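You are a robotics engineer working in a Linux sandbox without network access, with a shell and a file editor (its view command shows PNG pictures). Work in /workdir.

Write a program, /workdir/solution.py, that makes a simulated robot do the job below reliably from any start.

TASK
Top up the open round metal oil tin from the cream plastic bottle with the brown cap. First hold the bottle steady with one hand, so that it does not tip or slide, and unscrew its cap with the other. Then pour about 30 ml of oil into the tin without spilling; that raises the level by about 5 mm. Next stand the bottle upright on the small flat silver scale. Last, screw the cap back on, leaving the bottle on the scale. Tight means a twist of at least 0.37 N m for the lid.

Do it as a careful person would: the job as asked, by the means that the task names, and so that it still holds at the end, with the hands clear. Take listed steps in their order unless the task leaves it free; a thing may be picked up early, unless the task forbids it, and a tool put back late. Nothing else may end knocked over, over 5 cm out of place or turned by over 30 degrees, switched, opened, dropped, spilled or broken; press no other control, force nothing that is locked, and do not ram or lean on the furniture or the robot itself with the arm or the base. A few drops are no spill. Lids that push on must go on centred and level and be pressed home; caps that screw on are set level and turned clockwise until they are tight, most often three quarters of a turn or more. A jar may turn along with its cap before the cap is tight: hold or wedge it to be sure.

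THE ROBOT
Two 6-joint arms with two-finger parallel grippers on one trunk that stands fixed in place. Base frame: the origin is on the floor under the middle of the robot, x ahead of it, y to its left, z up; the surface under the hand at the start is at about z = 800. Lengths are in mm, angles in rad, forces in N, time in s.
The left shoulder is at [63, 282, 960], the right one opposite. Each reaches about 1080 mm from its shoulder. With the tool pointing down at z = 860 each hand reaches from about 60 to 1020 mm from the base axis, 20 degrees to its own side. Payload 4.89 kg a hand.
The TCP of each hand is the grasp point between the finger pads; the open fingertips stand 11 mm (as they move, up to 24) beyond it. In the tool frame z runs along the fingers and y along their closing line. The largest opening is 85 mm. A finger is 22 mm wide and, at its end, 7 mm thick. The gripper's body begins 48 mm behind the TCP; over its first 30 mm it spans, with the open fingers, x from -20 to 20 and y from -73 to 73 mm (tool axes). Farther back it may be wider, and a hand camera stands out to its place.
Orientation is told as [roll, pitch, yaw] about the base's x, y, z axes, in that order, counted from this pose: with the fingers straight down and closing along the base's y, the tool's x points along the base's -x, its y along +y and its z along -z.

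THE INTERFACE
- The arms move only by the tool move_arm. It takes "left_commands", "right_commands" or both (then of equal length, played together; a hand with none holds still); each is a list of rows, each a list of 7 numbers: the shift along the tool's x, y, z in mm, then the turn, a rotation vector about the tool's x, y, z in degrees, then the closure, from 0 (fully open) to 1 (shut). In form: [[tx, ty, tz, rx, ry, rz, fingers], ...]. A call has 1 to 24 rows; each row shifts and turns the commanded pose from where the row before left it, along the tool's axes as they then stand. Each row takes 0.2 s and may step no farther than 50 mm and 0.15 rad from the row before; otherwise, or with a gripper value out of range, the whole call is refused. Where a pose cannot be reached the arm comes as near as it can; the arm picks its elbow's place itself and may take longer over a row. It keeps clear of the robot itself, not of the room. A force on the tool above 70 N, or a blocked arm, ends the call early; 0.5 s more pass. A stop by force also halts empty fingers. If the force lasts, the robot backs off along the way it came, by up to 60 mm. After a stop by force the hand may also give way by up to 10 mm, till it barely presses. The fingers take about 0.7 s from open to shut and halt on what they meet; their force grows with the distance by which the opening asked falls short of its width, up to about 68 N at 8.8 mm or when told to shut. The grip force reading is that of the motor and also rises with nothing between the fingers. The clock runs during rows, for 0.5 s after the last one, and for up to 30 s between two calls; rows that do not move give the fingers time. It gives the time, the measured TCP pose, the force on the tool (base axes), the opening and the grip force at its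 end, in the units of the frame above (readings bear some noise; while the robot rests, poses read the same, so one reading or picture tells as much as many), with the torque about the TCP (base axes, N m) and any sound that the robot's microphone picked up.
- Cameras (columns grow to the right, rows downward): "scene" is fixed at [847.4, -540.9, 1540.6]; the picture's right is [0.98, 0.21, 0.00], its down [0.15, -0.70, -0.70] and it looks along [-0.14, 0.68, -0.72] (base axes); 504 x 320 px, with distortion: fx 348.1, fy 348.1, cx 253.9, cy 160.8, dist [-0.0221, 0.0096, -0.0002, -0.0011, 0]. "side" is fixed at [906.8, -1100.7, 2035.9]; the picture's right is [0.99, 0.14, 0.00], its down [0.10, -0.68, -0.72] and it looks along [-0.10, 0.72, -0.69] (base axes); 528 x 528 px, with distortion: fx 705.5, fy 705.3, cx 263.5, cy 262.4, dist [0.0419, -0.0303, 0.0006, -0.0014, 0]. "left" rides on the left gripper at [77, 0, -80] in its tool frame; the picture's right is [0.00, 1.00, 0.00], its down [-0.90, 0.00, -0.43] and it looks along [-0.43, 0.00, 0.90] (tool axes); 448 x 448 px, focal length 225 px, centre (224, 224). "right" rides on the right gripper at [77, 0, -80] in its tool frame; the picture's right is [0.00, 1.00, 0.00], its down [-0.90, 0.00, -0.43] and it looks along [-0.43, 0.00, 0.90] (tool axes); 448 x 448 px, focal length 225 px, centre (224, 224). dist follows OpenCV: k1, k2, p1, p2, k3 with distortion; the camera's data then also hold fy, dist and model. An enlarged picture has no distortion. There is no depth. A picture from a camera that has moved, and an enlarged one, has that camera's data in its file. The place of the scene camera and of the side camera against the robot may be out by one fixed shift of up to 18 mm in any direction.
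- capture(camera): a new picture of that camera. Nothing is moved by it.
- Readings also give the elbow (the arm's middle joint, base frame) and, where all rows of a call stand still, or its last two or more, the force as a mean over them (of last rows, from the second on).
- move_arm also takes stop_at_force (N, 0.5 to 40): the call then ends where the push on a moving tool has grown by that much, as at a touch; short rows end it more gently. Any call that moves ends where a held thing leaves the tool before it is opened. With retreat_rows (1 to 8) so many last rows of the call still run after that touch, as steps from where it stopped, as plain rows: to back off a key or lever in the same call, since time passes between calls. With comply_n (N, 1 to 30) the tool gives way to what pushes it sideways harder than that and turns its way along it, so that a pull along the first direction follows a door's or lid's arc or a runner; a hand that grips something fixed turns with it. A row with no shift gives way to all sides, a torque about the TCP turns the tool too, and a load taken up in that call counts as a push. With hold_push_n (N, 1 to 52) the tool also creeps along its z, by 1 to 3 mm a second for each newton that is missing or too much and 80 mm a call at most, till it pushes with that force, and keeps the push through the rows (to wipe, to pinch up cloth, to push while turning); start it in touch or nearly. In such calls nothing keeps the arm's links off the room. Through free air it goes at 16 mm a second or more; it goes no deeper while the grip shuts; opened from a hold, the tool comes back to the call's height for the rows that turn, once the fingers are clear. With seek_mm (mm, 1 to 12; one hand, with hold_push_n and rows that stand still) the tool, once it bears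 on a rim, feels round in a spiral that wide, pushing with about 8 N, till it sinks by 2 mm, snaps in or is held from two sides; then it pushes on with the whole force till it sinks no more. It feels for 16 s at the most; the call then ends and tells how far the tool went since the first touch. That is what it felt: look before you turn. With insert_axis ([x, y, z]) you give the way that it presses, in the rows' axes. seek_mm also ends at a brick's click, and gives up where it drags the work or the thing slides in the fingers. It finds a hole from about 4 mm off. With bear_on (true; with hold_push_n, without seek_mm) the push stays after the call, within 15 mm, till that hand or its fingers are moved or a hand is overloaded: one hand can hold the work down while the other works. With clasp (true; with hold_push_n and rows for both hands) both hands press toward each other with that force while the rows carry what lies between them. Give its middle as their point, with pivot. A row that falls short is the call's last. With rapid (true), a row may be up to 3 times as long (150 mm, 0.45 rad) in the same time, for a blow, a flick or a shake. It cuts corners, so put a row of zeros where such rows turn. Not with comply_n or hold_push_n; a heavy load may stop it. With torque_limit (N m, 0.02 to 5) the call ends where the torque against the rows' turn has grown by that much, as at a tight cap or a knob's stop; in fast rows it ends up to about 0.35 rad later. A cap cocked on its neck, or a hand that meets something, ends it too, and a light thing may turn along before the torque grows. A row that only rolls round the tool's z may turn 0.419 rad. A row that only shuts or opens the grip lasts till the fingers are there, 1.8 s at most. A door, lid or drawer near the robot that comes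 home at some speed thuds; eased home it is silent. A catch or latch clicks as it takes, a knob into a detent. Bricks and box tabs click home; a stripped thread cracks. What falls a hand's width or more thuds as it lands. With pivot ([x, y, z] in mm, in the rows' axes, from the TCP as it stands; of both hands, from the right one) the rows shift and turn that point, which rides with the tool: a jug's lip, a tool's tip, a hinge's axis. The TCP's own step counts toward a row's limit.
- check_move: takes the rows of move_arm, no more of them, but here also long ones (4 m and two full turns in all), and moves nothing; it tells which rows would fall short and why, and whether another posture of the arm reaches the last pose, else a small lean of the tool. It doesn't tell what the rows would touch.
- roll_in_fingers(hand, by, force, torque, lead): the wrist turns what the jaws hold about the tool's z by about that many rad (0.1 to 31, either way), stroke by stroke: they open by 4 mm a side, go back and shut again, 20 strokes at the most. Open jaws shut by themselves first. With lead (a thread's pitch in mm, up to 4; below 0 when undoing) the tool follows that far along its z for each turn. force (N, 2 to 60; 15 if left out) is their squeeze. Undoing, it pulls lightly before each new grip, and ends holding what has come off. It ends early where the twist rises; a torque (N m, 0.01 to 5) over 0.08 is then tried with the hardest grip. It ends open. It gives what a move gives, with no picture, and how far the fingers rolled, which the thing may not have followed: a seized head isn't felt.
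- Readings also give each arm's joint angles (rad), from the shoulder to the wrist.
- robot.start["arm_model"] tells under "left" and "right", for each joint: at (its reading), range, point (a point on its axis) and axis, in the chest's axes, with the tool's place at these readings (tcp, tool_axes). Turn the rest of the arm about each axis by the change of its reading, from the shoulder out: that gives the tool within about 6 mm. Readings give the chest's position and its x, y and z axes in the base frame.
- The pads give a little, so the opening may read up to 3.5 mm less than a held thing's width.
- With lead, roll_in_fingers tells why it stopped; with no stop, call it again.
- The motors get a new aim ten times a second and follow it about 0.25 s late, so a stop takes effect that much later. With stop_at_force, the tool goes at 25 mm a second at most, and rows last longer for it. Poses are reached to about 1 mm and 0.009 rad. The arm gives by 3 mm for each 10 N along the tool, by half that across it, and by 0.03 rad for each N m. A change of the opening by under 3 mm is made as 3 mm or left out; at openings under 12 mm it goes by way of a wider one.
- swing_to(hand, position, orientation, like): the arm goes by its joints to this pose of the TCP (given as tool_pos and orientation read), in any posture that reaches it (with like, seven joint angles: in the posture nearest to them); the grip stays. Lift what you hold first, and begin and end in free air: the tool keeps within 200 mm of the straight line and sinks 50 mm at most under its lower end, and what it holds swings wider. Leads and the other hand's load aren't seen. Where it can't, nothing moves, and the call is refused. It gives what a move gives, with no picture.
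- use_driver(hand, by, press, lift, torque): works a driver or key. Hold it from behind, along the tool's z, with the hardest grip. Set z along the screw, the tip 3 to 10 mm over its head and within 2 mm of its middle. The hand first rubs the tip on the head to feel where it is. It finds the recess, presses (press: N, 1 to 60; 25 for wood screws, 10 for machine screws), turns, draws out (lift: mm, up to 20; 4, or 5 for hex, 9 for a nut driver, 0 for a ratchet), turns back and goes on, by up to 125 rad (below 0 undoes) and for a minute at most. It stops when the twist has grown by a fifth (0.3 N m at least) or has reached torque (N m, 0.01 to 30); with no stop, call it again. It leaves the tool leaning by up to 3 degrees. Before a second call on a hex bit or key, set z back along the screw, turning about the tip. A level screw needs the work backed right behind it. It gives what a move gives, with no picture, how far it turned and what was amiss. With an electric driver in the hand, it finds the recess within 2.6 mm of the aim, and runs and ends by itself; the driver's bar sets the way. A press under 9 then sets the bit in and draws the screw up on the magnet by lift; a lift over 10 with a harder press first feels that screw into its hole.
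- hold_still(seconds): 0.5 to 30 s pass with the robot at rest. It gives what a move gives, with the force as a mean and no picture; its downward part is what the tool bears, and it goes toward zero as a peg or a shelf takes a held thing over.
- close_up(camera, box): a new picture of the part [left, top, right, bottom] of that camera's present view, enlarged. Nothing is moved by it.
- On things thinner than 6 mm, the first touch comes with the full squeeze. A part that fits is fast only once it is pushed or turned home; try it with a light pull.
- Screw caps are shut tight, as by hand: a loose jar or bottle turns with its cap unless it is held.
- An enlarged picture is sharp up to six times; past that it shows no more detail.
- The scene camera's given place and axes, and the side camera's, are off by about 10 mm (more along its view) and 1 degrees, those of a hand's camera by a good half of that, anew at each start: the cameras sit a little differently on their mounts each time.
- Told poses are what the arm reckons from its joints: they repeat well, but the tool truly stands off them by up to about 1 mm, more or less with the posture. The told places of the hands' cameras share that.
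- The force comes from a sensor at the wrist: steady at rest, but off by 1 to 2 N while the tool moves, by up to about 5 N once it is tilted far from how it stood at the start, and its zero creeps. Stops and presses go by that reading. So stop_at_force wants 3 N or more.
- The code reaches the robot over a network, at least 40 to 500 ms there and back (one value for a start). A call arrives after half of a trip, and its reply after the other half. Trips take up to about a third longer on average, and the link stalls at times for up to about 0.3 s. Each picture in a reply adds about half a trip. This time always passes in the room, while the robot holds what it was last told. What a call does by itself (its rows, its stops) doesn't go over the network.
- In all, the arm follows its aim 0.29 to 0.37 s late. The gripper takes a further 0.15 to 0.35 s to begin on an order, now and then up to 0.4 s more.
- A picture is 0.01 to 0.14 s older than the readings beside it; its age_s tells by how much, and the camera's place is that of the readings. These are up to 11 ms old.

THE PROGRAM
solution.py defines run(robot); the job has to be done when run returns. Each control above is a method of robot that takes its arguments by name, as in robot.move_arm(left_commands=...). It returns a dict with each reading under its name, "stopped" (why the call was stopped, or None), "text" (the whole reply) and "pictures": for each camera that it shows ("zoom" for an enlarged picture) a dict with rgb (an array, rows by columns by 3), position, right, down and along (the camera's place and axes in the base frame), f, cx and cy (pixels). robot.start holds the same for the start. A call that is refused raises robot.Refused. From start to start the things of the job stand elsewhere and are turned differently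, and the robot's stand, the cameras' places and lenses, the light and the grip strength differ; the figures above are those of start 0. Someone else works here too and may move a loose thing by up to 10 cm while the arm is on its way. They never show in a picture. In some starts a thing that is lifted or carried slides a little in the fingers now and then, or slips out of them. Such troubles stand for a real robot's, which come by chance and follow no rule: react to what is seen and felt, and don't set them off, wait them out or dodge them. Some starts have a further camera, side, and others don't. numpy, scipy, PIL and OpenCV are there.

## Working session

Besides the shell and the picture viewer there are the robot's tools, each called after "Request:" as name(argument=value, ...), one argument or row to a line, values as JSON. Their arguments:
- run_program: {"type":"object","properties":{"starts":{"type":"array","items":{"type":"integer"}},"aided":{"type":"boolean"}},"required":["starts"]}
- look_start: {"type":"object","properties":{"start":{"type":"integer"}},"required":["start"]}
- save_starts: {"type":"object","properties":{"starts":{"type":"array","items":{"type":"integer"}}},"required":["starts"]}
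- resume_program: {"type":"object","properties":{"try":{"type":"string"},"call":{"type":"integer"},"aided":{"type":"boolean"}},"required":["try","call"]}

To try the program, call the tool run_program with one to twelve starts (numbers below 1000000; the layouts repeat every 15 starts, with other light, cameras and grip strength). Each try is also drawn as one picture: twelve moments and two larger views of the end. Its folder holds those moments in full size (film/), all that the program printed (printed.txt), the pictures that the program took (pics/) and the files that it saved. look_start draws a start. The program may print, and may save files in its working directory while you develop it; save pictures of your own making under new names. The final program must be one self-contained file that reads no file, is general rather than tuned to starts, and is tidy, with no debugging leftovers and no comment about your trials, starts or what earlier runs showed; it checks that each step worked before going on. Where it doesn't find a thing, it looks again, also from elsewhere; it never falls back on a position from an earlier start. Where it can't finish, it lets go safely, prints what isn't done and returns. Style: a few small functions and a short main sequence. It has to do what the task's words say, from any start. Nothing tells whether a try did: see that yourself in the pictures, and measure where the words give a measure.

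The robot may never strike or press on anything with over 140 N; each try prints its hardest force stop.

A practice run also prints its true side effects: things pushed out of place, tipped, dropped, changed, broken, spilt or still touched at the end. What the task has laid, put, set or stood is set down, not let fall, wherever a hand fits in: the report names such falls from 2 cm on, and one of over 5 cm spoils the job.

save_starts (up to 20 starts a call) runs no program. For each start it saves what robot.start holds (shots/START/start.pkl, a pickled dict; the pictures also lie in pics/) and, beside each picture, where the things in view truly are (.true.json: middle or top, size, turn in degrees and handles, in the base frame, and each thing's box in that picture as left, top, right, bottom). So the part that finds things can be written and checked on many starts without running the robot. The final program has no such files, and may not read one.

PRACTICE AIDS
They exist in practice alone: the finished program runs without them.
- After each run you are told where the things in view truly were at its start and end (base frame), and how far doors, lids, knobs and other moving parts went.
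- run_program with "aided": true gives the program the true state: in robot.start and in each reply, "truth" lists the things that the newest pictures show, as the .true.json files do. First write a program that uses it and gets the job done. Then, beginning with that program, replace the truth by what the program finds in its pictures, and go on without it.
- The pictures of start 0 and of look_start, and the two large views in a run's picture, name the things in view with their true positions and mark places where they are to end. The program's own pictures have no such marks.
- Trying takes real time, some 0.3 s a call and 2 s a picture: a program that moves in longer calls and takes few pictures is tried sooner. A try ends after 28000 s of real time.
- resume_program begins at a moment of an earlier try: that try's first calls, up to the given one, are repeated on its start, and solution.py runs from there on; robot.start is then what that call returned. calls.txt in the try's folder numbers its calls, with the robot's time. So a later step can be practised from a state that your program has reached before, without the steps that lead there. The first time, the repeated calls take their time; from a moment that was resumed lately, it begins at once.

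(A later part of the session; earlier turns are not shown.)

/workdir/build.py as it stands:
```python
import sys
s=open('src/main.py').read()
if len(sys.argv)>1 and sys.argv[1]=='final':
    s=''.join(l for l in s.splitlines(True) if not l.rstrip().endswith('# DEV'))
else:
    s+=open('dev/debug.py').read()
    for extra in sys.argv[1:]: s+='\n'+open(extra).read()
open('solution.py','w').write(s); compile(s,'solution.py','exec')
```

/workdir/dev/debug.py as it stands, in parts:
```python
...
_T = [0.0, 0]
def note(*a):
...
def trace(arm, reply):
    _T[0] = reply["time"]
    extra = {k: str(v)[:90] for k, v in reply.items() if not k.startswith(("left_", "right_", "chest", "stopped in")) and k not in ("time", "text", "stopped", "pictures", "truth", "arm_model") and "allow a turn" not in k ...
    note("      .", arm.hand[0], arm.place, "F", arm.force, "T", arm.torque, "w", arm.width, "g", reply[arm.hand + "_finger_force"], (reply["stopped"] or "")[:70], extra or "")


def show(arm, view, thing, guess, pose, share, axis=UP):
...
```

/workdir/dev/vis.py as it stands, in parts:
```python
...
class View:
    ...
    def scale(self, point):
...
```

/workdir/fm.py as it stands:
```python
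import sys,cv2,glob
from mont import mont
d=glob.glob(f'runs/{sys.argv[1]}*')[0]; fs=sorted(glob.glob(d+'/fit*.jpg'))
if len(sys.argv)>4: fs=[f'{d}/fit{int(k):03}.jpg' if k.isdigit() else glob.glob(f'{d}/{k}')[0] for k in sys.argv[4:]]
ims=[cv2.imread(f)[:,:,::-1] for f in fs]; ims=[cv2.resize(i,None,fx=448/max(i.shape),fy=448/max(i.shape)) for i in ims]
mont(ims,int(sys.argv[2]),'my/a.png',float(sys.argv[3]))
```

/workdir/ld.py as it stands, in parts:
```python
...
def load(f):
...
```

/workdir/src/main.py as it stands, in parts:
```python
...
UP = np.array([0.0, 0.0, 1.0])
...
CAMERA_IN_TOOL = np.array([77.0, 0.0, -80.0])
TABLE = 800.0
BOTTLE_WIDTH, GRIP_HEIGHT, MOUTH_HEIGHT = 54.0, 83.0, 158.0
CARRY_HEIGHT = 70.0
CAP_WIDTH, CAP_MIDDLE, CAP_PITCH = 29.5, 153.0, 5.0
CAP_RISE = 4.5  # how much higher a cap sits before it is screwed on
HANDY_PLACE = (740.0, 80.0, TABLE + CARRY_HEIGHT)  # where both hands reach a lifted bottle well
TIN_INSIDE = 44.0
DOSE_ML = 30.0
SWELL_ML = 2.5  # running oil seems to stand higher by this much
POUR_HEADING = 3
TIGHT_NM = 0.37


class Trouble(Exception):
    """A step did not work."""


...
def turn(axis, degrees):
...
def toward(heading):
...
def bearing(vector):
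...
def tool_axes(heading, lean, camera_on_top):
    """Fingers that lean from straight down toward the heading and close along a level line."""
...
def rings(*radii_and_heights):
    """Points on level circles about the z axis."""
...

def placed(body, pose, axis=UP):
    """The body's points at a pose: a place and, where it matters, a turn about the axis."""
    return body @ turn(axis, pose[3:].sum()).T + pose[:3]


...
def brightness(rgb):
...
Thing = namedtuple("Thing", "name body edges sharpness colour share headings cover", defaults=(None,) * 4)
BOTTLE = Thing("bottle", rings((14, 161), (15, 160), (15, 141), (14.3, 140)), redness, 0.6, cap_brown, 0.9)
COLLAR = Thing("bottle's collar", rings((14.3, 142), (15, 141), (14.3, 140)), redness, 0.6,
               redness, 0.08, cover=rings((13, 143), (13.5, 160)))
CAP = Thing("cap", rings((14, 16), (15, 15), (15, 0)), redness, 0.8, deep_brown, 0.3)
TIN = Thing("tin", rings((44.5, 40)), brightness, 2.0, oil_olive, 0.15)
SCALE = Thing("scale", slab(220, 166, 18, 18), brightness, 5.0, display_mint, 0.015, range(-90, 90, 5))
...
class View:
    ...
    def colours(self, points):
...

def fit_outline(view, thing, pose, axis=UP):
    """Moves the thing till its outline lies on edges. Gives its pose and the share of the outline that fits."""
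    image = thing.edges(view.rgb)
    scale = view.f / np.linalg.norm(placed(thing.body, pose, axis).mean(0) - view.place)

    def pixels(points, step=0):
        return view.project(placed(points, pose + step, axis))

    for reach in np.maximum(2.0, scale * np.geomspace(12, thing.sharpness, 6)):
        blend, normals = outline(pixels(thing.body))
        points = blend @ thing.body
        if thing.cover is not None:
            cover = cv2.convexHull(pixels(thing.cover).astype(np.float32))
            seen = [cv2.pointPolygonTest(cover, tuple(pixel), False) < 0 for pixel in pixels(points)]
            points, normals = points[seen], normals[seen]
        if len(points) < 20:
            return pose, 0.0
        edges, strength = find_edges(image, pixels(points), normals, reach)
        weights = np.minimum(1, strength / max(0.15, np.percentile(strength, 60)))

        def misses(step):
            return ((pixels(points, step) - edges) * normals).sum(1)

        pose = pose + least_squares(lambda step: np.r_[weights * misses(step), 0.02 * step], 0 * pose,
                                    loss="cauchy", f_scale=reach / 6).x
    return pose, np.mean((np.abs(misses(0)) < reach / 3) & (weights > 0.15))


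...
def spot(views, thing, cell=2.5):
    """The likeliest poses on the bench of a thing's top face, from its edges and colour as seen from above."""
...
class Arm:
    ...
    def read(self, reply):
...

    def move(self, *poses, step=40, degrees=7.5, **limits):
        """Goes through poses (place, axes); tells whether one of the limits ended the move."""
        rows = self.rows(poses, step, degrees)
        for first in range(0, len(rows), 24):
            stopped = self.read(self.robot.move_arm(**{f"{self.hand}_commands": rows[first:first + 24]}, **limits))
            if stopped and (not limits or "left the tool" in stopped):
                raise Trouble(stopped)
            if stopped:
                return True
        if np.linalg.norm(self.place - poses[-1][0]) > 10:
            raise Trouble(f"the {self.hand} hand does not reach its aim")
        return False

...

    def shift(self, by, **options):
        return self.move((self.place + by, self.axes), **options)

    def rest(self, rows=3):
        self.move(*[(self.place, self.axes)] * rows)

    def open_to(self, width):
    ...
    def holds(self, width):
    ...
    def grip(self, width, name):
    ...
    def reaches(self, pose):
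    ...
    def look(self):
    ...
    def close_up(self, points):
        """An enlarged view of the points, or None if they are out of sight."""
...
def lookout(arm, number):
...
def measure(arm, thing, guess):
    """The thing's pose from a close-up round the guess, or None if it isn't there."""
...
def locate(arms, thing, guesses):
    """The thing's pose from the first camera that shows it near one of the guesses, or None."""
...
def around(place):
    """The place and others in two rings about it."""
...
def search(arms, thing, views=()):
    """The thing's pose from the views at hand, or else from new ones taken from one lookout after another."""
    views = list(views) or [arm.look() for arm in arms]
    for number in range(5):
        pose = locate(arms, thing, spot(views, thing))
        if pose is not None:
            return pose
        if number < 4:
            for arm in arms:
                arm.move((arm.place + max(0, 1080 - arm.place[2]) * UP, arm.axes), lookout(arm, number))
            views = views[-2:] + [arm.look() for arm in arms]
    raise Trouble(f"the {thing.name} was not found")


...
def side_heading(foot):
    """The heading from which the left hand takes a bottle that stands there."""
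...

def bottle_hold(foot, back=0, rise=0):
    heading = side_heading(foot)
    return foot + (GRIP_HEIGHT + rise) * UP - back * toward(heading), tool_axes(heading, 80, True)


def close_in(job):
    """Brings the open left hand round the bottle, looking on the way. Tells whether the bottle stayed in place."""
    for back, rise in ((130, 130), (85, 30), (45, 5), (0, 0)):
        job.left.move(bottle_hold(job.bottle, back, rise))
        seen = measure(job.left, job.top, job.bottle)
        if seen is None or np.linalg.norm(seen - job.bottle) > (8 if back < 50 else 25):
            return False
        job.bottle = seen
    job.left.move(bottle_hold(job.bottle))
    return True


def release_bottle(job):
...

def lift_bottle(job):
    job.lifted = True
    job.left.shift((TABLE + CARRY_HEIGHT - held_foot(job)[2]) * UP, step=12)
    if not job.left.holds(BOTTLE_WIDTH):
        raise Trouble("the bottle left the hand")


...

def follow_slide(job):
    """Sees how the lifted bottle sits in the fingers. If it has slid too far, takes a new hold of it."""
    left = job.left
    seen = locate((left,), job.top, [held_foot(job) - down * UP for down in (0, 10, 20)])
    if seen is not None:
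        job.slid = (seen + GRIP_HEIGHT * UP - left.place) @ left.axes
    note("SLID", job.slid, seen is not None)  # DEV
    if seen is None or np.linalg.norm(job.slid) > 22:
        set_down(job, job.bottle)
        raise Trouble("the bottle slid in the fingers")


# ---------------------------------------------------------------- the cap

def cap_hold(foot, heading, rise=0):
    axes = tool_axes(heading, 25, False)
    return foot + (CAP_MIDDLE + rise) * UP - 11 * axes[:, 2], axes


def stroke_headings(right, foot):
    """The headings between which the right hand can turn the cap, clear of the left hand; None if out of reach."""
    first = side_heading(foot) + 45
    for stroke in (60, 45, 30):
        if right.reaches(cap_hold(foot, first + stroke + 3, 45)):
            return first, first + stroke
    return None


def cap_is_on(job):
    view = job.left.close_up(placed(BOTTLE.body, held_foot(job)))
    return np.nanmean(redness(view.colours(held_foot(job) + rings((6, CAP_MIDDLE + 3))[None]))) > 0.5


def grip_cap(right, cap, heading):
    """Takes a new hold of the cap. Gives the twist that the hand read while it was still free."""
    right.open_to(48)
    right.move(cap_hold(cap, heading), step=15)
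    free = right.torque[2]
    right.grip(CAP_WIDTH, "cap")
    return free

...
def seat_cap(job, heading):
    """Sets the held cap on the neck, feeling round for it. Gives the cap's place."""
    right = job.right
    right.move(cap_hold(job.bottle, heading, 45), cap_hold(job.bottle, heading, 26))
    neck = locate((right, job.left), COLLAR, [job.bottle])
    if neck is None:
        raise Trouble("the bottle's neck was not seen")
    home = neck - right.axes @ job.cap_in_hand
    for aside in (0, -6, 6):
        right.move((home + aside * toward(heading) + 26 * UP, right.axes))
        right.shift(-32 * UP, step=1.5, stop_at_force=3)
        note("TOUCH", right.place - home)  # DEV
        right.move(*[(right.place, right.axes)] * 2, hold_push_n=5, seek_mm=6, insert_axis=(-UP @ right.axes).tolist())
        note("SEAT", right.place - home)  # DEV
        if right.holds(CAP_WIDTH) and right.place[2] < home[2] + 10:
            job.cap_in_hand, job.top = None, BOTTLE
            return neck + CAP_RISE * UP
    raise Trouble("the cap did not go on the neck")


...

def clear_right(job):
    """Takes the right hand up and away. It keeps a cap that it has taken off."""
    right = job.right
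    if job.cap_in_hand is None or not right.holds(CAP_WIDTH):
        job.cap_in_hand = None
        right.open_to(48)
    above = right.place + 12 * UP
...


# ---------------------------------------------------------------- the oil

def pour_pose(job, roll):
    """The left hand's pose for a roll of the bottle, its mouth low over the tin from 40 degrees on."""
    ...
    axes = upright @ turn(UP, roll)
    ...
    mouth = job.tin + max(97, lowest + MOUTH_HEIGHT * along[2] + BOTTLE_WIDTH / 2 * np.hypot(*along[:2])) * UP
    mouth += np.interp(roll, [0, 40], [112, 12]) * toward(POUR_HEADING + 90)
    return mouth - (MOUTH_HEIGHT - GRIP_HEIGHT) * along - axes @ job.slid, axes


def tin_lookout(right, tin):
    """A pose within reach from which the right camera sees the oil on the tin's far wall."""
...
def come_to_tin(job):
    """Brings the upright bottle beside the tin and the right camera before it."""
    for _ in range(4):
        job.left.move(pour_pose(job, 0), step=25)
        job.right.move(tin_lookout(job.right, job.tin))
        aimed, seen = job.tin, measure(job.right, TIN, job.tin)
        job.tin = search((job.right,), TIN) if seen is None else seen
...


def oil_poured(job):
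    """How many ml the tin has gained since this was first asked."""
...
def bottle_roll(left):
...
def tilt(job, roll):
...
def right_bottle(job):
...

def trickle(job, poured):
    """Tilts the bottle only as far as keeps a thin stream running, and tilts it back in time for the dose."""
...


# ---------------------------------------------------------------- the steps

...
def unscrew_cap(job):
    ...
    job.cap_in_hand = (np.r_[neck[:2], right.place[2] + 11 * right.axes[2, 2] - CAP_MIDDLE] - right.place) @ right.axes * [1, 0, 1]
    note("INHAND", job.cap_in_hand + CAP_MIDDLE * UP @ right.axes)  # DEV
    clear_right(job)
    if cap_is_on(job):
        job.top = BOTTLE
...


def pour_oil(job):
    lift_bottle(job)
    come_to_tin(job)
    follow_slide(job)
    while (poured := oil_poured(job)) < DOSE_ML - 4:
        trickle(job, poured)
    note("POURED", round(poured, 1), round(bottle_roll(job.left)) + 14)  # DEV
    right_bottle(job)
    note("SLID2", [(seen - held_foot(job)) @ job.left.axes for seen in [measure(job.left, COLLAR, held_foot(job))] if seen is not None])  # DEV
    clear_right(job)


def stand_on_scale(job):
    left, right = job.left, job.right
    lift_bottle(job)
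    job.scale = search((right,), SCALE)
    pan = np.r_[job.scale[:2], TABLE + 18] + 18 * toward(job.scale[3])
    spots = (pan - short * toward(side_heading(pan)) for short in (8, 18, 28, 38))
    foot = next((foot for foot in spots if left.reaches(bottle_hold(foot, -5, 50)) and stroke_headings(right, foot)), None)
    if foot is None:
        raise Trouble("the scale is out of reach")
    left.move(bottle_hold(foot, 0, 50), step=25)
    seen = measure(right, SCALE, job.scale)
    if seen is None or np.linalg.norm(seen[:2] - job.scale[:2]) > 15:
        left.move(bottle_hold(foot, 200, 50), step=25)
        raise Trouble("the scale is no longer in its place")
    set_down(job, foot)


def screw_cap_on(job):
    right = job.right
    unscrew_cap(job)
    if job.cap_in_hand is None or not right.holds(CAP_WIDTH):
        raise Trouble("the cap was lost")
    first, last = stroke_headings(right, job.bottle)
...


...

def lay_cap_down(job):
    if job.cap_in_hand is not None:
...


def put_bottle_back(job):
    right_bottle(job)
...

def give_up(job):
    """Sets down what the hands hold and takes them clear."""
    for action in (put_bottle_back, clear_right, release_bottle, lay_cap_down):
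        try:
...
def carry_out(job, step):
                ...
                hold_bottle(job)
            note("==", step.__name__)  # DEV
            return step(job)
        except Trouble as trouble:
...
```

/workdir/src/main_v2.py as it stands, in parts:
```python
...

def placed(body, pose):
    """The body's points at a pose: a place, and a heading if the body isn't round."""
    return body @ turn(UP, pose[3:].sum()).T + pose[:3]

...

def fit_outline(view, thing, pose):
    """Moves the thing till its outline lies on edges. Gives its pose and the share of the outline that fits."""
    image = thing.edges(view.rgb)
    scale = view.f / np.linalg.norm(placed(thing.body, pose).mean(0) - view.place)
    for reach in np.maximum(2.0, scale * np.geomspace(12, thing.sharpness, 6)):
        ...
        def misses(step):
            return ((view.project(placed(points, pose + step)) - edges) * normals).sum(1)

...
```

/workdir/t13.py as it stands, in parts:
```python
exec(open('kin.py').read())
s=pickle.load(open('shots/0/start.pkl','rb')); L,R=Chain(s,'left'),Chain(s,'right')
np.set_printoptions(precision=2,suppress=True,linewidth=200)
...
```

View /workdir/runs/021_start49/film.png

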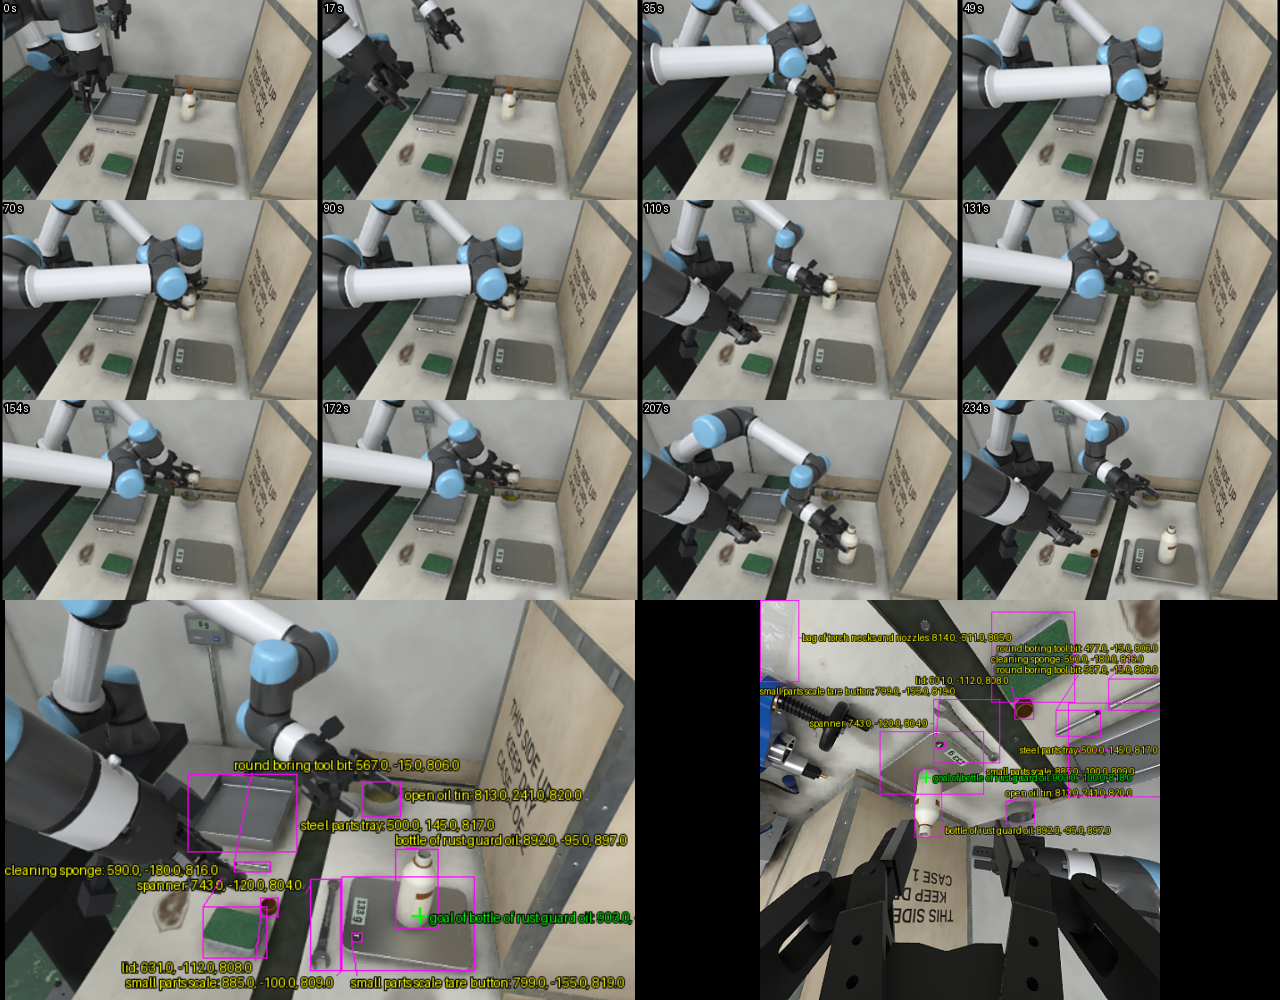

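```bash
cd /workdir && cat > t24.py <<'E'
import glob,numpy as np
R=[]
for d in sorted(glob.glob('runs/01[789]*')+glob.glob('runs/021*')):
    L=open(d+'/log.txt').read().splitlines()
    P=np.array([[float(l.split()[0])]+[float(x) for x in l.split()[2:5]] for l in L if ' POUR ' in l]); F=[float(l.split()[2]) for l in L if ' POURED ' in l]
    if not F: continue
    on=P[P[:,2]>2][0]
    R.append((P[-1,2],P[-1,3],(P[-1,2]-P[-3,2])/(P[-1,0]-P[-3,0]),F[0],P[-1,1]-on[1],P[-1,0]-on[0],P[-1,0]-P[-2,0],P[-1,1]-P[-2,1]))
R=np.array(R); np.set_printoptions(precision=1,suppress=True,linewidth=200)
print(R[np.argsort(R[:,3])].T)
for cols in ([1],[2],[1,2]):
    A=np.c_[np.ones(len(R)),R[:,cols]]; c=np.linalg.lstsq(A,R[:,3]-R[:,0],rcond=None)[0]; print(cols,c.round(2).tolist(),(R[:,3]-R[:,0]-A@c).std())
E
python t24.py; grep "fit\|SLID" runs/021_start45/log.txt | sed -n 9,16p; python fm.py 021_start45 4 0.8 11 12 13 14
```

```text
[[29.7 30.4 31.7 31.  30.9 30.7 30.7 32.  31.8 31.4 31.5 30.8 31.8 31.5 30.6 32.1 31.5 32.3 31.4 32.1 32.1 31.6 32.1 33.1 31.9 32.  32.6 31.1 32.7 32.7 33.5 35.6 36.1]
 [ 2.9  2.5  2.8  2.5  1.4  2.9  2.2  1.2  1.5  3.8  2.4  1.7  2.6  1.3  1.7  1.9  2.4  1.   1.9  1.1  2.   2.7  2.   3.3  1.5  2.2  1.9  1.8  2.1  2.1  1.9  2.8  3. ]
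 [ 2.1  1.8  2.4  2.   1.8  2.6  1.3  1.2  1.7  3.   1.8  1.6  1.9  1.3  2.4  1.7  1.3  1.1  1.6  0.9  1.9  1.8  1.1  2.1  1.2  1.7  1.5  1.1  1.5  1.7  1.5  1.7  1.4]
 [28.3 29.3 29.3 29.4 29.5 29.5 29.6 29.7 29.8 30.  30.  30.2 30.4 30.5 30.6 30.7 30.7 30.7 30.8 30.9 31.  31.2 31.3 31.7 31.8 31.9 32.1 32.2 32.3 32.5 33.4 34.6 37.1]
 [ 2.   2.5  3.   2.   2.   2.5  2.   2.5  3.   2.5  2.5  2.   2.5  2.5  2.   2.5  3.   2.5  2.5  3.   2.5  3.5  2.5  3.   3.5  2.   2.5  4.   3.   3.5  2.5  3.   4. ]
 [14.4 15.9 15.5 13.6 14.7 16.  11.2 17.1 18.6 13.5 16.4 15.3 16.8 17.8 14.4 18.5 21.2 22.2 14.6 19.1 16.1 22.3 16.8 16.4 24.9 14.6 17.1 23.4 17.5 23.1 20.6 20.6 24.4]
 [ 1.4  1.4  1.3  1.   1.5  1.1  1.1  1.1  1.3  0.9  1.   1.8  1.2  1.3  1.6  1.2  1.5  2.   1.3  1.7  1.   1.7  1.1  1.2  1.8  1.6  1.2  1.6  1.2  1.5  1.5  1.4  1.5]
 [ 0.   0.   0.   0.   0.   0.   0.5  0.   0.   0.   0.   0.   0.   0.   0.   0.   0.   0.   0.   0.5  0.   0.5  1.   0.5  0.5  0.5  0.5  0.5  0.5  0.5  0.5  0.5  0.5]]
[1] [-0.88, -0.02] 0.7836194540982641
[2] [-0.03, -0.52] 0.747433730043691
[1, 2] [-0.25, 0.41, -0.92] 0.7203963405264634
 114.5    fit 9 right bottle's collar [811.85 135.4  800.71] d [ 0.05 -0.66 -0.42] 1.0
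 130.2    fit 10 right tin [977.65 118.68 798.15] d [-4.37  0.49 -1.26] 0.85
 130.2    fit 11 left bottle's collar [959.55 231.03 877.47] d [-17.45   1.33   7.57] 0.09
 130.2    fit 12 left bottle's collar [1005.4   225.51  849.06] d [ 28.4   -4.19 -10.84] 0.27
 130.2    fit 13 left bottle's collar [974.7  228.56 835.79] d [ -2.3   -1.14 -14.11] 0.73
 130.2 SLID [0. 0. 0.] False
 140.9    fit 14 left bottle's collar [814.58 134.94 800.81] d [ 2.78 -1.12 -0.32] 0.95
 160.8    fit 15 right tin [978.07 118.79 798.11] d [ 0.42  0.1  -0.03] 0.92
```

View /workdir/my/a.png

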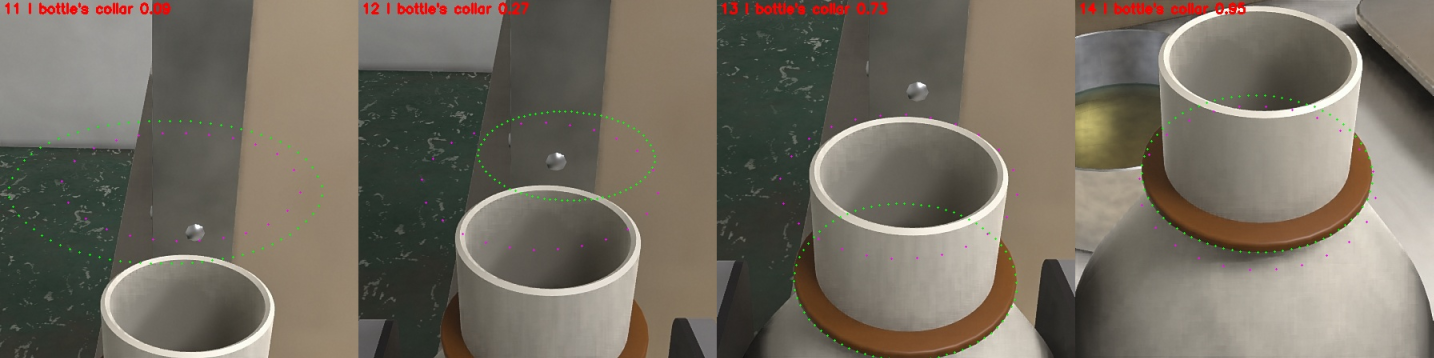

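```bash
cd /workdir && n=$(grep -n "== pour_oil" runs/021_start45/log.txt | head -1 | cut -d: -f1); sed -n "$((n-3)),$((n+24))p" runs/021_start45/log.txt | cut -c1-170; for s in 48 49; do n=$(grep -n "== pour_oil" runs/021_start$s/log.txt | head -1 | cut -d: -f1); sed -n "$((n)),$((n+4))p" runs/021_start$s/log.txt | cut -c1-170; done
```

```text
 114.5 INHAND [-0.57 -0.28 11.27]
 116.2       . r [810.6 130.2 989.2] F [-0.21 -0.73 -0.79] T [ 0.18 -0.06 -0.02] w 29.2 g 67.1  
 120.1       . r [ 641.  -280.1 1101.8] F [ 0.   0.4 -1.2] T [ 0.03 -0.04  0.01] w 28.8 g 66.4  
 120.1 == pour_oil
 123.2       . l [811.8 136.8 953. ] F [-2.1  2.   0.8] T [-0.03  0.24 -0.16] w 54.0 g 64.9  
 124.3       . l [811.8 136.8 953. ] F [-2.24  1.86  1.11] T [-0.02  0.25 -0.12] w 54.0 g 65.0  
 126.8       . l [977.  229.7 952.9] F [-2.7  2.4  1.3] T [-0.2   0.32 -0.34] w 53.6 g 62.8  
 130.2       . r [904.1  18.3 990.1] F [-0.3  0.3 -1.4] T [ 0.06 -0.09  0.  ] w 28.8 g 66.5  
 130.2    fit 10 right tin [977.65 118.68 798.15] d [-4.37  0.49 -1.26] 0.85
 130.2    fit 11 left bottle's collar [959.55 231.03 877.47] d [-17.45   1.33   7.57] 0.09
 130.2    fit 12 left bottle's collar [1005.4   225.51  849.06] d [ 28.4   -4.19 -10.84] 0.27
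 130.2    fit 13 left bottle's collar [974.7  228.56 835.79] d [ -2.3   -1.14 -14.11] 0.73
 130.2 SLID [0. 0. 0.] False
 134.7       . l [811.3 136.4 951.9] F [-2.2  2.2  1.3] T [-0.01  0.29 -0.19] w 53.6 g 62.5  
 139.4       . l [812.6 136.3 917.4] F [-1.8  2.2  4. ] T [ 0.01  0.41 -0.21] w 53.6 g 62.9 stopped in row 20 (left hand): the force on the tool changed by as muc 
 140.9       . l [812.6 136.4 917.5] F [-2.    2.35  3.7 ] T [ 0.02  0.41 -0.19] w 65.9 g 0.1  
 140.9    fit 14 left bottle's collar [814.58 134.94 800.81] d [ 2.78 -1.12 -0.32] 0.95
 142.7       . l [814.1 134.6 883.8] F [-2.1  2.1  3.1] T [ 0.01  0.33 -0.16] w 65.9 g 0.0  
 145.1       . l [814.4 134.6 883.7] F [-2.69  2.52  3.5 ] T [ 0.    0.37 -0.18] w 53.6 g 64.9  
 145.1 AGAIN the bottle slid in the fingers
 146.1       . r [904.   18.5 990.2] F [-0.21  0.03 -1.87] T [ 0.13 -0.14  0.02] w 28.8 g 66.9  
 149.6       . r [ 640.  -279.7 1099.5] F [-0.3  0.2 -1.1] T [ 0.06 -0.08  0.01] w 28.8 g 67.3  
 150.7       . l [814.4 134.6 883.7] F [-2.79  2.33  3.47] T [-0.02  0.38 -0.17] w 53.6 g 64.4  
 150.7 == pour_oil
 152.8       . l [814.6 134.6 953. ] F [-2.5  2.   1.3] T [-0.01  0.29 -0.15] w 53.6 g 64.4  
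 153.9       . l [814.6 134.5 953. ] F [-2.63  1.95  1.45] T [ 0.    0.31 -0.11] w 53.6 g 64.2  
 156.5       . l [972.1 230.3 950.9] F [-2.6  2.2  1. ] T [-0.19  0.29 -0.29] w 53.6 g 64.7  
 160.8       . r [901.2  18.2 989.5] F [-0.3 -0.1 -1.3] T [ 0.09 -0.1   0.  ] w 28.8 g 66.5  
 104.5 == pour_oil
 106.7       . l [ 621.6 -143.2  952.9] F [-1.4  2.7  3.1] T [ 0.31  0.46 -0.23] w 53.6 g 74.8  
 107.6       . l [ 621.6 -143.2  952.5] F [-1.59  2.79  3.12] T [ 0.33  0.46 -0.2 ] w 53.6 g 74.9  
 112.3       . l [804.3 297.2 948.6] F [-1.5  2.6  3.3] T [-0.26  0.66 -0.48] w 53.6 g 73.8  
 116.1       . r [733.1  84.  985.4] F [ 0.  -1.2 -1. ] T [ 0.21 -0.1   0.06] w 29.2 g 78.6  
 107.6 == pour_oil
 109.7       . l [808.2 126.7 952.2] F [ 0.3  2.4 -2.8] T [-0.16 -0.13 -0.33] w 53.6 g 71.0  
 110.7       . l [808.2 126.7 952.3] F [ 0.29  2.51 -2.96] T [-0.16 -0.13 -0.38] w 53.6 g 71.5  
 113.4       . l [812.9 352.1 955.3] F [ 0.2  3.8 -3.3] T [-0.13 -0.23 -0.51] w 53.6 g 69.9  
 117.6       . r [740.9 138.7 991.3] F [ 0.4 -0.8 -0.1] T [0.13 0.08 0.  ] w 29.2 g 74.8  
```

```bash
cd /workdir && python - <<'E'
s=open('src/main.py').read()
def rep(a,b,n=1):
    global s
    assert s.count(a)==n,(a,s.count(a))
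    s=s.replace(a,b)
def section(a,b,new):
    global s
    i,j=s.index(a),s.index(b); assert i<j and s.count(a)==1 and s.count(b)==1,(a,b)
    s=s[:i]+new+s[j:]
section('TABLE = 800.0','class Trouble','''TABLE = 800.0
BOTTLE_WIDTH, GRIP_HEIGHT, MOUTH_HEIGHT = 54.0, 83.0, 158.0
CAP_WIDTH, CAP_MIDDLE, CAP_PITCH = 29.5, 153.0, 5.0
CAP_RISE = 4.5  # how much higher a cap sits before it is screwed on
TIN_INSIDE = 44.0
DOSE_ML, TIGHT_NM = 30.0, 0.37
CARRY_HEIGHT, CARRY_STEP = 70.0, 15  # the height of the carried bottle's foot, and the length of a row with a load
HANDY_PLACE = np.array([740.0, 80.0, TABLE])  # both hands reach a bottle held over it
FAR_PLACE = np.array([760.0, 350.0, TABLE])  # a bottle held over it leaves the bench to the right hand
POUR_HEADING = 3
FLIP_HEADING = -125


''')
rep('''def placed(body, pose, axis=UP):
    """The body's points at a pose: a place and, where it matters, a turn about the axis."""
    return body @ turn(axis, pose[3:].sum()).T + pose[:3]''','''def placed(body, pose):
    """The body's points at a pose: a place and, where it matters, a heading."""
    return body @ turn(UP, pose[3:].sum()).T + pose[:3]''')
rep("def fit_outline(view, thing, pose, axis=UP):","def fit_outline(view, thing, pose):")
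rep("placed(thing.body, pose, axis).mean(0)","placed(thing.body, pose).mean(0)")
rep("placed(points, pose + step, axis)","placed(points, pose + step)")
rep('''TIN = Thing(''','''CAP_ON_SIDE = CAP._replace(body=(CAP.body - 8 * UP) @ turn([0, 1, 0], 90).T + 15 * UP)
TIN = Thing(''')
rep('''    def move(self, *poses''','''    def move(self, *poses''')
rep('''    def rest(self, rows=3):''','''    def lower(self, depth):
        """Goes down gently till the hand or its load touches something."""
        if not self.shift(-depth * UP, step=2, stop_at_force=3):
            raise Trouble(f"the {self.hand} hand met nothing under it")

    def rest(self, rows=3):''')
section('def bottle_hold(','def close_in(','''def bottle_hold(foot, back=0, rise=0):
    heading = side_heading(foot)
    return foot + (GRIP_HEIGHT + rise) * UP - back * toward(heading), tool_axes(heading, 80, True)


def held_foot(job):
    """The place of the upright bottle in the left hand."""
    return job.left.place + job.left.axes @ job.slid - GRIP_HEIGHT * UP if job.lifted else job.bottle


''')
section('def lift_bottle(','# ---------------------------------------------------------------- the cap','''def follow_slide(job):
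    """Sees how the lifted bottle sits in the fingers. If it has slid too far, takes a new hold of it."""
    left = job.left
    rolled = left.axes @ tool_axes(bearing(left.axes[:, 2]), 80, True).T
    collar = COLLAR._replace(body=COLLAR.body @ rolled.T, cover=COLLAR.cover @ rolled.T)
    foot = left.place - GRIP_HEIGHT * rolled[:, 2]
    seen = locate((left,), collar, [foot + left.axes @ job.slid - down * rolled[:, 2] for down in (0, 12, 24, 36)])
    if seen is not None:
        job.slid = (seen - foot) @ left.axes
    note("SLID", round(bottle_roll(left)), job.slid, seen is not None)  # DEV
    if seen is None or np.linalg.norm(job.slid) > 22:
        right_bottle(job)
        clear_right(job, job.bottle)
        set_down(job, job.bottle)
        raise Trouble("the bottle slid in the fingers")


def carry_bottle(job, place, axes=None):
    """Lifts the bottle and carries it to stand over the place."""
    left = job.left
    job.lifted = True
    left.shift((TABLE + CARRY_HEIGHT - held_foot(job)[2]) * UP, step=12)
    if not left.holds(BOTTLE_WIDTH):
        raise Trouble("the bottle left the hand")
    if job.top is COLLAR:
        follow_slide(job)
    left.move(carry_pose(job, place, axes), step=CARRY_STEP)


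def carry_pose(job, place, axes=None):
    axes = bottle_hold(place)[1] if axes is None else axes
    return np.r_[place[:2], TABLE + CARRY_HEIGHT + GRIP_HEIGHT] - axes @ job.slid, axes


def set_down(job, foot):
    """Lowers the bottle till it stands, lets it settle and takes a new hold of it."""
    left = job.left
    left.move(carry_pose(job, foot), step=CARRY_STEP)
    left.lower(left.place[2] - GRIP_HEIGHT - foot[2] + 15)
    left.open_to(66)
    job.bottle, job.lifted, job.slid = foot, False, np.zeros(3)
    seen = locate((left,), job.top, around(foot)[:7])
    if seen is None or abs(seen[2] - foot[2]) > 6:
        raise Trouble("the bottle does not stand where it was set")
    job.bottle = seen
    left.move(bottle_hold(seen))
    left.grip(BOTTLE_WIDTH, "bottle")


''')
rep('''    right.move(cap_hold(job.bottle, heading, 45), cap_hold(job.bottle, heading, 26))
''','''    axes = cap_hold(job.bottle, heading)[1]
    right.move(*[(job.bottle + rise * UP - axes @ job.cap_in_hand, axes) for rise in (45, 26)], step=CARRY_STEP)
''')
rep('''        right.shift(-32 * UP, step=1.5, stop_at_force=3)
''','''        right.lower(35)
''')
section('def clear_right(job):','# ---------------------------------------------------------------- the oil','''def clear_right(job, *places):
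    """Takes the right hand to the right of the bottle and of the places. It keeps a cap that it has taken off."""
    right = job.right
    if job.cap_in_hand is None or not right.holds(CAP_WIDTH):
        job.cap_in_hand = None
        right.open_to(48)
    foot = held_foot(job)
    if np.linalg.norm(right.place - foot - CAP_MIDDLE * UP) < 70 or right.place[2] < TABLE + 150:
        right.shift(max(foot[2] + CAP_MIDDLE + 40 - right.place[2], 5) * UP, step=CARRY_STEP)
    x, y = min(foot, *places, foot, key=lambda place: place[1])[:2]
    right.move((np.array([x - 60, y - 130, TABLE + 205]), tool_axes(50, 33, False)), step=CARRY_STEP)


# ---------------------------------------------------------------- a fallen cap

def study_cap(right, guess):
    """The pose of a loose cap near the guess (with a heading if it lies on its side) and whether its top is up."""
    view = right.close_up(placed(CAP.body, guess[:3]))
    if view is None:
        return None, False
    fits = [fit_outline(view, CAP, guess[:3])]
    fits += [fit_outline(view, CAP_ON_SIDE, np.r_[guess[:3], heading]) for heading in range(0, 180, 30)]
    pose, share = max(fits, key=lambda fit: fit[1])
    show(right, view, CAP if len(pose) == 3 else CAP_ON_SIDE, np.r_[guess[:3], pose[3:]], pose, share)  # DEV
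    note("   lies", [round(fit[1], 2) for fit in fits])  # DEV
    if share < 0.5 or not -20 < pose[2] - TABLE < 55:
        return None, False
    return pose, len(pose) == 3 and top_is_up(view, pose)


def top_is_up(view, cap):
    face = brightness(view.colours(cap + rings(*[(radius, 16) for radius in range(1, 14)])[None]))[0, :, 0]
    note("   face", np.nanpercentile(face, [5, 25, 50, 75, 95]))  # DEV
    return np.ptp(np.nanpercentile(face, [10, 90])) < 0.15


def bench_hold(cap, heading, lean, rise):
    """The right hand's pose at a cap that lies on a surface, the fingertips so high over that."""
    axes = tool_axes(heading, lean, False)
    tips = 23.5 * np.cos(np.radians(lean)) + 11 * abs(np.sin(np.radians(lean)))
    return np.r_[cap[:2] - 11 * axes[:2, 2], cap[2] + tips + rise], axes


def find_cap(right):
    """Looks for the cap from the lookouts and then from close by."""
    for number in range(4):
        right.move((right.place + max(0, 1000 - right.place[2]) * UP, right.axes), lookout(right, number))
        for guess in spot([right.look()], CAP):
            cap, _ = study_cap(right, guess)
            if cap is not None:
                right.move(*[bench_hold(cap, bearing(cap - [60, -420, 0] if len(cap) == 3 else cap[:3] - [60, -420, 0]), 25, rise) for rise in (160, 60)])
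                cap, top_up = study_cap(right, cap)
                if cap is not None:
                    return cap, top_up
                break
    raise Trouble("the cap was not found")


def pick_cap(right, cap):
    """Takes the cap off the surface. Gives its place in the hand, were its top up."""
    heading, lean = bearing(right.axes[:, 2]), 25
    if len(cap) == 4:
        heading, lean = FLIP_HEADING + (cap[3] - FLIP_HEADING + 90) % 180 - 90, 0
    right.move(bench_hold(cap, heading, lean, 60), bench_hold(cap, heading, lean, 25))
    right.lower(35)
    right.shift(4 * UP)
    right.grip(CAP_WIDTH, "cap")
    return (cap[:3] + (8 - CAP_MIDDLE) * UP - right.place) @ right.axes * [1, 0, 1]


def lay_cap(right, place, heading, lean):
    """Sets the held cap down on the place and takes the hand up."""
    upright = tool_axes(heading, 0, False)
    right.move((np.r_[right.place[:2], TABLE + 130], right.axes), (place + 110 * UP, upright),
               bench_hold(place, heading, lean, 30), step=CARRY_STEP)
    right.lower(40)
    right.open_to(48)
    right.move((right.place + 60 * UP, right.axes), (place + 180 * UP, upright))


def fetch_cap(job):
    """Picks up a cap that has fallen. One that lies wrong is turned on the scale, a quarter at a time."""
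    right = job.right
    carry_bottle(job, FAR_PLACE)
    for _ in range(4):
        cap, top_up = find_cap(right)
        in_hand = pick_cap(right, cap)
        if top_up:
            job.cap_in_hand = in_hand
            return clear_right(job, job.scale)
        lay_cap(right, pan_middle(job) - [25, 0, 0], FLIP_HEADING, -60)
    raise Trouble("the cap could not be turned top up")


''')
rep("np.interp(roll, [0, 40], [112, 12])","np.interp(roll, [0, 40], [62, 12])")
rep('''        job.left.move(pour_pose(job, 0), step=25)
        job.right.move(tin_lookout(job.right, job.tin))
''','''        carry_bottle(job, *pour_pose(job, 0))
        job.right.move(tin_lookout(job.right, job.tin), step=CARRY_STEP)
''')
rep('''            return
        clear_right(job)
    raise Trouble("the tin did not''','''            return
        clear_right(job, job.tin)
    raise Trouble("the tin did not''')
section('def trickle(','# ---------------------------------------------------------------- the steps','''def start_stream(job):
    """Tilts the bottle, ever more slowly, till oil runs."""
    roll, before = max(bottle_roll(job.left), 40), oil_poured(job)
    while oil_poured(job) < before + 2:
        if roll > 120:
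            raise Trouble("no oil comes out of the bottle")
        follow_slide(job)
        roll += np.interp(roll, [62, 84], [5, 1])
        tilt(job, roll)
    return roll


def trickle(job, roll):
    """Tilts the bottle only as far as keeps a thin stream running, and tilts it back at the dose."""
    poured, rate = oil_poured(job), 2.0
    while poured < DOSE_ML:
        if roll > 120:
            raise Trouble("no more oil comes out of the bottle")
        roll += min(0.5, (DOSE_ML + 3 - poured) / 20) if rate < 1.2 else 0
        before, then = poured, job.left.time
        tilt(job, roll)
        poured = oil_poured(job)
        rate = (poured - before) / (job.left.time - then)
        note("POUR", round(roll, 1), round(poured, 1), round(rate, 1))  # DEV
    tilt(job, roll - 14)
    job.left.rest(10)


''')
section('def pour_oil(job):','def screw_cap_on(job):','''def pour_oil(job):
    come_to_tin(job)
    while (poured := oil_poured(job)) < DOSE_ML - 4:
        trickle(job, start_stream(job))
    note("POURED", round(poured, 1), round(bottle_roll(job.left)) + 14)  # DEV
    right_bottle(job)


def pan_middle(job):
    return np.r_[job.scale[:2], TABLE + 18] + 18 * toward(job.scale[3])


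def stand_on_scale(job):
    left, right = job.left, job.right
    clear_right(job, job.scale)
    seen = measure(right, SCALE, job.scale)
    job.scale = search((right,), SCALE) if seen is None else seen
    if job.cap_in_hand is None:
        fetch_cap(job)
    pan = pan_middle(job)
    clear_right(job, pan)
    spots = (pan - short * toward(side_heading(pan)) for short in (8, 18, 28, 38))
    foot = next((foot for foot in spots if left.reaches(bottle_hold(foot, -5, 50)) and stroke_headings(right, foot)), None)
    if foot is None:
        raise Trouble("the scale is out of reach")
    carry_bottle(job, foot)
    seen = measure(right, SCALE, job.scale)
    if seen is None or np.linalg.norm(seen[:2] - job.scale[:2]) > 15:
        carry_bottle(job, foot - 200 * toward(side_heading(foot)))
        raise Trouble("the scale is no longer in its place")
    set_down(job, foot)


''')
rep('''    if job.cap_in_hand is None or not right.holds(CAP_WIDTH):
        raise Trouble("the cap was lost")
''','''    if job.cap_in_hand is None:
        stand_on_scale(job)
''')
rep('''        lift_bottle(job)
        left.move(bottle_hold(np.array(HANDY_PLACE)), step=25)
''','''        carry_bottle(job, HANDY_PLACE)
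''')
rep('''    note("INHAND", job.cap_in_hand + CAP_MIDDLE * UP @ right.axes)  # DEV
    clear_right(job)
''','''    note("INHAND", job.cap_in_hand + CAP_MIDDLE * UP @ right.axes)  # DEV
    clear_right(job, job.tin)
''')
rep('''    clear_right(job)
    release_bottle(job)
    seen = locate((job.left''','''    clear_right(job)
    job.right.move(lookout(job.right, 0))
    release_bottle(job)
    seen = locate((job.left''')
section('def lay_cap_down(job):','def put_bottle_back(job):','''def put_cap_down(job):
    if job.cap_in_hand is not None:
        job.left.move(lookout(job.left, 0))
        lay_cap(job.right, job.first_place - [70, 0, 0], 20, 25)


''')
rep("release_bottle, lay_cap_down)","release_bottle, put_cap_down)")
rep('''            note("==", step.__name__)  # DEV
''','''            snapshot(job, step)  # DEV
''')
open('src/main.py','w').write(s)
d=open('dev/debug.py').read().replace(", axis=UP","").replace(", axis)",")")
d+='''

def snapshot(job, step):
    import pickle
    note("==", step.__name__)
    state = {k: v for k, v in vars(job).items() if k not in ("robot", "left", "right", "top")}
    state.update(top=job.top is COLLAR, arms=[(a.mount, a.white, a.closure) for a in (job.left, job.right)], time=_T[0], step=step.__name__)
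    pickle.dump(state, open(f"state_{_T[0]:05.1f}_{step.__name__}.pkl", "wb"))
'''
open('dev/debug.py','w').write(d)
open('resume.py','w').write('''import sys,glob,pickle,subprocess
run,step=sys.argv[1:3]; d=glob.glob(f'runs/{run}')[0]
f=sorted(glob.glob(f'{d}/state_*{step}*.pkl'))[0]; st=pickle.load(open(f,'rb'))
calls=[l.split() for l in open(d+'/calls.txt')]
n=[int(c[0]) for c in calls if c[0].isdigit() and abs(float(c[1])-st['time'])<0.06]
open('dev/x_resume.py','w').write(f"""
def find_things(job):
    import pickle
    st = pickle.loads({pickle.dumps(st)!r})
    for a, (m, w, c) in zip((job.left, job.right), st.pop("arms")): a.mount, a.white, a.closure = m, w, c
    st["top"] = COLLAR if st["top"] else BOTTLE
    vars(job).update(st)
_carry = carry_out
_ORDER = ["hold_bottle", "unscrew_cap", "pour_oil", "stand_on_scale", "screw_cap_on", "let_go"]
def carry_out(job, step):
    if step.__name__ not in _ORDER or _ORDER.index(step.__name__) >= _ORDER.index({st['step']!r}): _carry(job, step)
""")
subprocess.run(['python','build.py','dev/x_resume.py']+sys.argv[3:]); print(f,'call',n)
''')
E
python build.py; grep -n "lift_bottle\|SWELL" src/main.py; python -m pyflakes solution.py 2>/dev/null | head
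```

```text
(no output)
```

```bash
cd /workdir && python - <<'E'
s=open('src/main.py').read()
def rep(a,b,n=1):
    global s
    assert s.count(a)==n,(a,s.count(a))
    s=s.replace(a,b)
rep("FLIP_HEADING = -125","FLIP_HEADING = -115")
rep('''def carry_bottle(job, place, axes=None):''','''def carry_bottle(job, place, heading=None):''')
rep("carry_pose(job, place, axes), step","carry_pose(job, place, heading), step")
rep('''def carry_pose(job, place, axes=None):
    axes = bottle_hold(place)[1] if axes is None else axes
''','''def carry_pose(job, place, heading=None):
    axes = tool_axes(side_heading(place) if heading is None else heading, 80, True)
''')
rep("carry_bottle(job, *pour_pose(job, 0))","carry_bottle(job, job.tin + 62 * toward(POUR_HEADING + 90), POUR_HEADING)")
rep('''    if np.linalg.norm(right.place - foot - CAP_MIDDLE * UP) < 70 or right.place[2] < TABLE + 150:
        right.shift(max(foot[2] + CAP_MIDDLE + 40 - right.place[2], 5) * UP, step=CARRY_STEP)
    x, y = min(foot, *places, foot, key=lambda place: place[1])[:2]
    right.move((np.array([x - 60, y - 130, TABLE + 205]), tool_axes(50, 33, False)), step=CARRY_STEP)
''','''    at_bottle = np.linalg.norm(right.place[:2] - foot[:2]) < 60
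    x, y = min([foot, *places], key=lambda place: place[1])[:2]
    right.move(right.raised((foot[2] if at_bottle else TABLE) + 195),
               (np.array([x - 60, y - 130, TABLE + 205]), tool_axes(50, 33, False)), step=CARRY_STEP)
''')
rep('''    def shift(self, by''','''    def raised(self, height):
        """The present pose, taken up to the height if it lies lower."""
        return self.place + max(0, height - self.place[2]) * UP, self.axes

    def shift(self, by''')
rep("arm.move((arm.place + max(0, 1080 - arm.place[2]) * UP, arm.axes), lookout(arm, number))","arm.move(arm.raised(TABLE + 280), lookout(arm, number))")
rep("right.move((right.place + max(0, 1000 - right.place[2]) * UP, right.axes), lookout(right, number))","right.move(right.raised(TABLE + 200), lookout(right, number))")
rep('''                right.move(*[bench_hold(cap, bearing(cap - [60, -420, 0] if len(cap) == 3 else cap[:3] - [60, -420, 0]), 25, rise) for rise in (160, 60)])
''','''                heading = bearing(cap[:2] - [60, -420])
                right.move(bench_hold(cap, heading, 25, 160), bench_hold(cap, heading, 25, 60))
''')
rep('''        heading, lean = FLIP_HEADING + (cap[3] - FLIP_HEADING + 90) % 180 - 90, 0
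''','''        heading, lean = FLIP_HEADING + (cap[3] - FLIP_HEADING + 90) % 180 - 90, 0
        right.move(bench_hold(cap, heading / 2, lean, 60))
''')
rep("right.move((np.r_[right.place[:2], TABLE + 130], right.axes), (place","right.move(right.raised(TABLE + 110), (place")
rep("(place + 110 * UP, upright)","(place + 92 * UP, upright)")
open('src/main.py','w').write(s)
import pickle
st=pickle.load(open('shots/0/start.pkl','rb')); print([j['range'] for j in st['arm_model']['right']['joints']] if 'joints' in st['arm_model']['right'] else st['arm_model']['right'])
E
python build.py
```

```text
{'at': [0.23475, 0.06754, 0.0, 1.54776, 1.6153, 1.57097, 0.23562], 'range': [[-2.96706, 2.96706], [-1.65806, 1.95477], [0.0, 0.0], [0.03491, 2.86234], [-1.15192, 4.76475], [-2.96706, 2.96706], [-3.05433, 3.05433]], 'point': [[60.0, -420.0, 0.0], [27.9, -285.8, 0.0], [27.9, -285.8, 0.0], [86.3, -406.5, 424.0], [467.1, -315.5, 406.6], [437.6, -191.9, 406.6], [534.9, -168.7, 306.6]], 'axis': [[0.0, 0.0, 1.0], [-0.2325, 0.9726, 0.0], [0.0, 0.0, 0.0], [-0.2325, 0.9726, 0.0], [0.2325, -0.9726, 0.0], [-0.9726, -0.2325, 0.0], [0.0001, -0.0002, -1.0]], 'slides': [False, False, False, False, False, False, False], 'tcp': [534.9, -168.7, 164.6], 'tool_axes': [[-1.0, 0.001, -0.0001], [0.001, 1.0, -0.0002], [0.0001, -0.0002, -1.0]]}
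```

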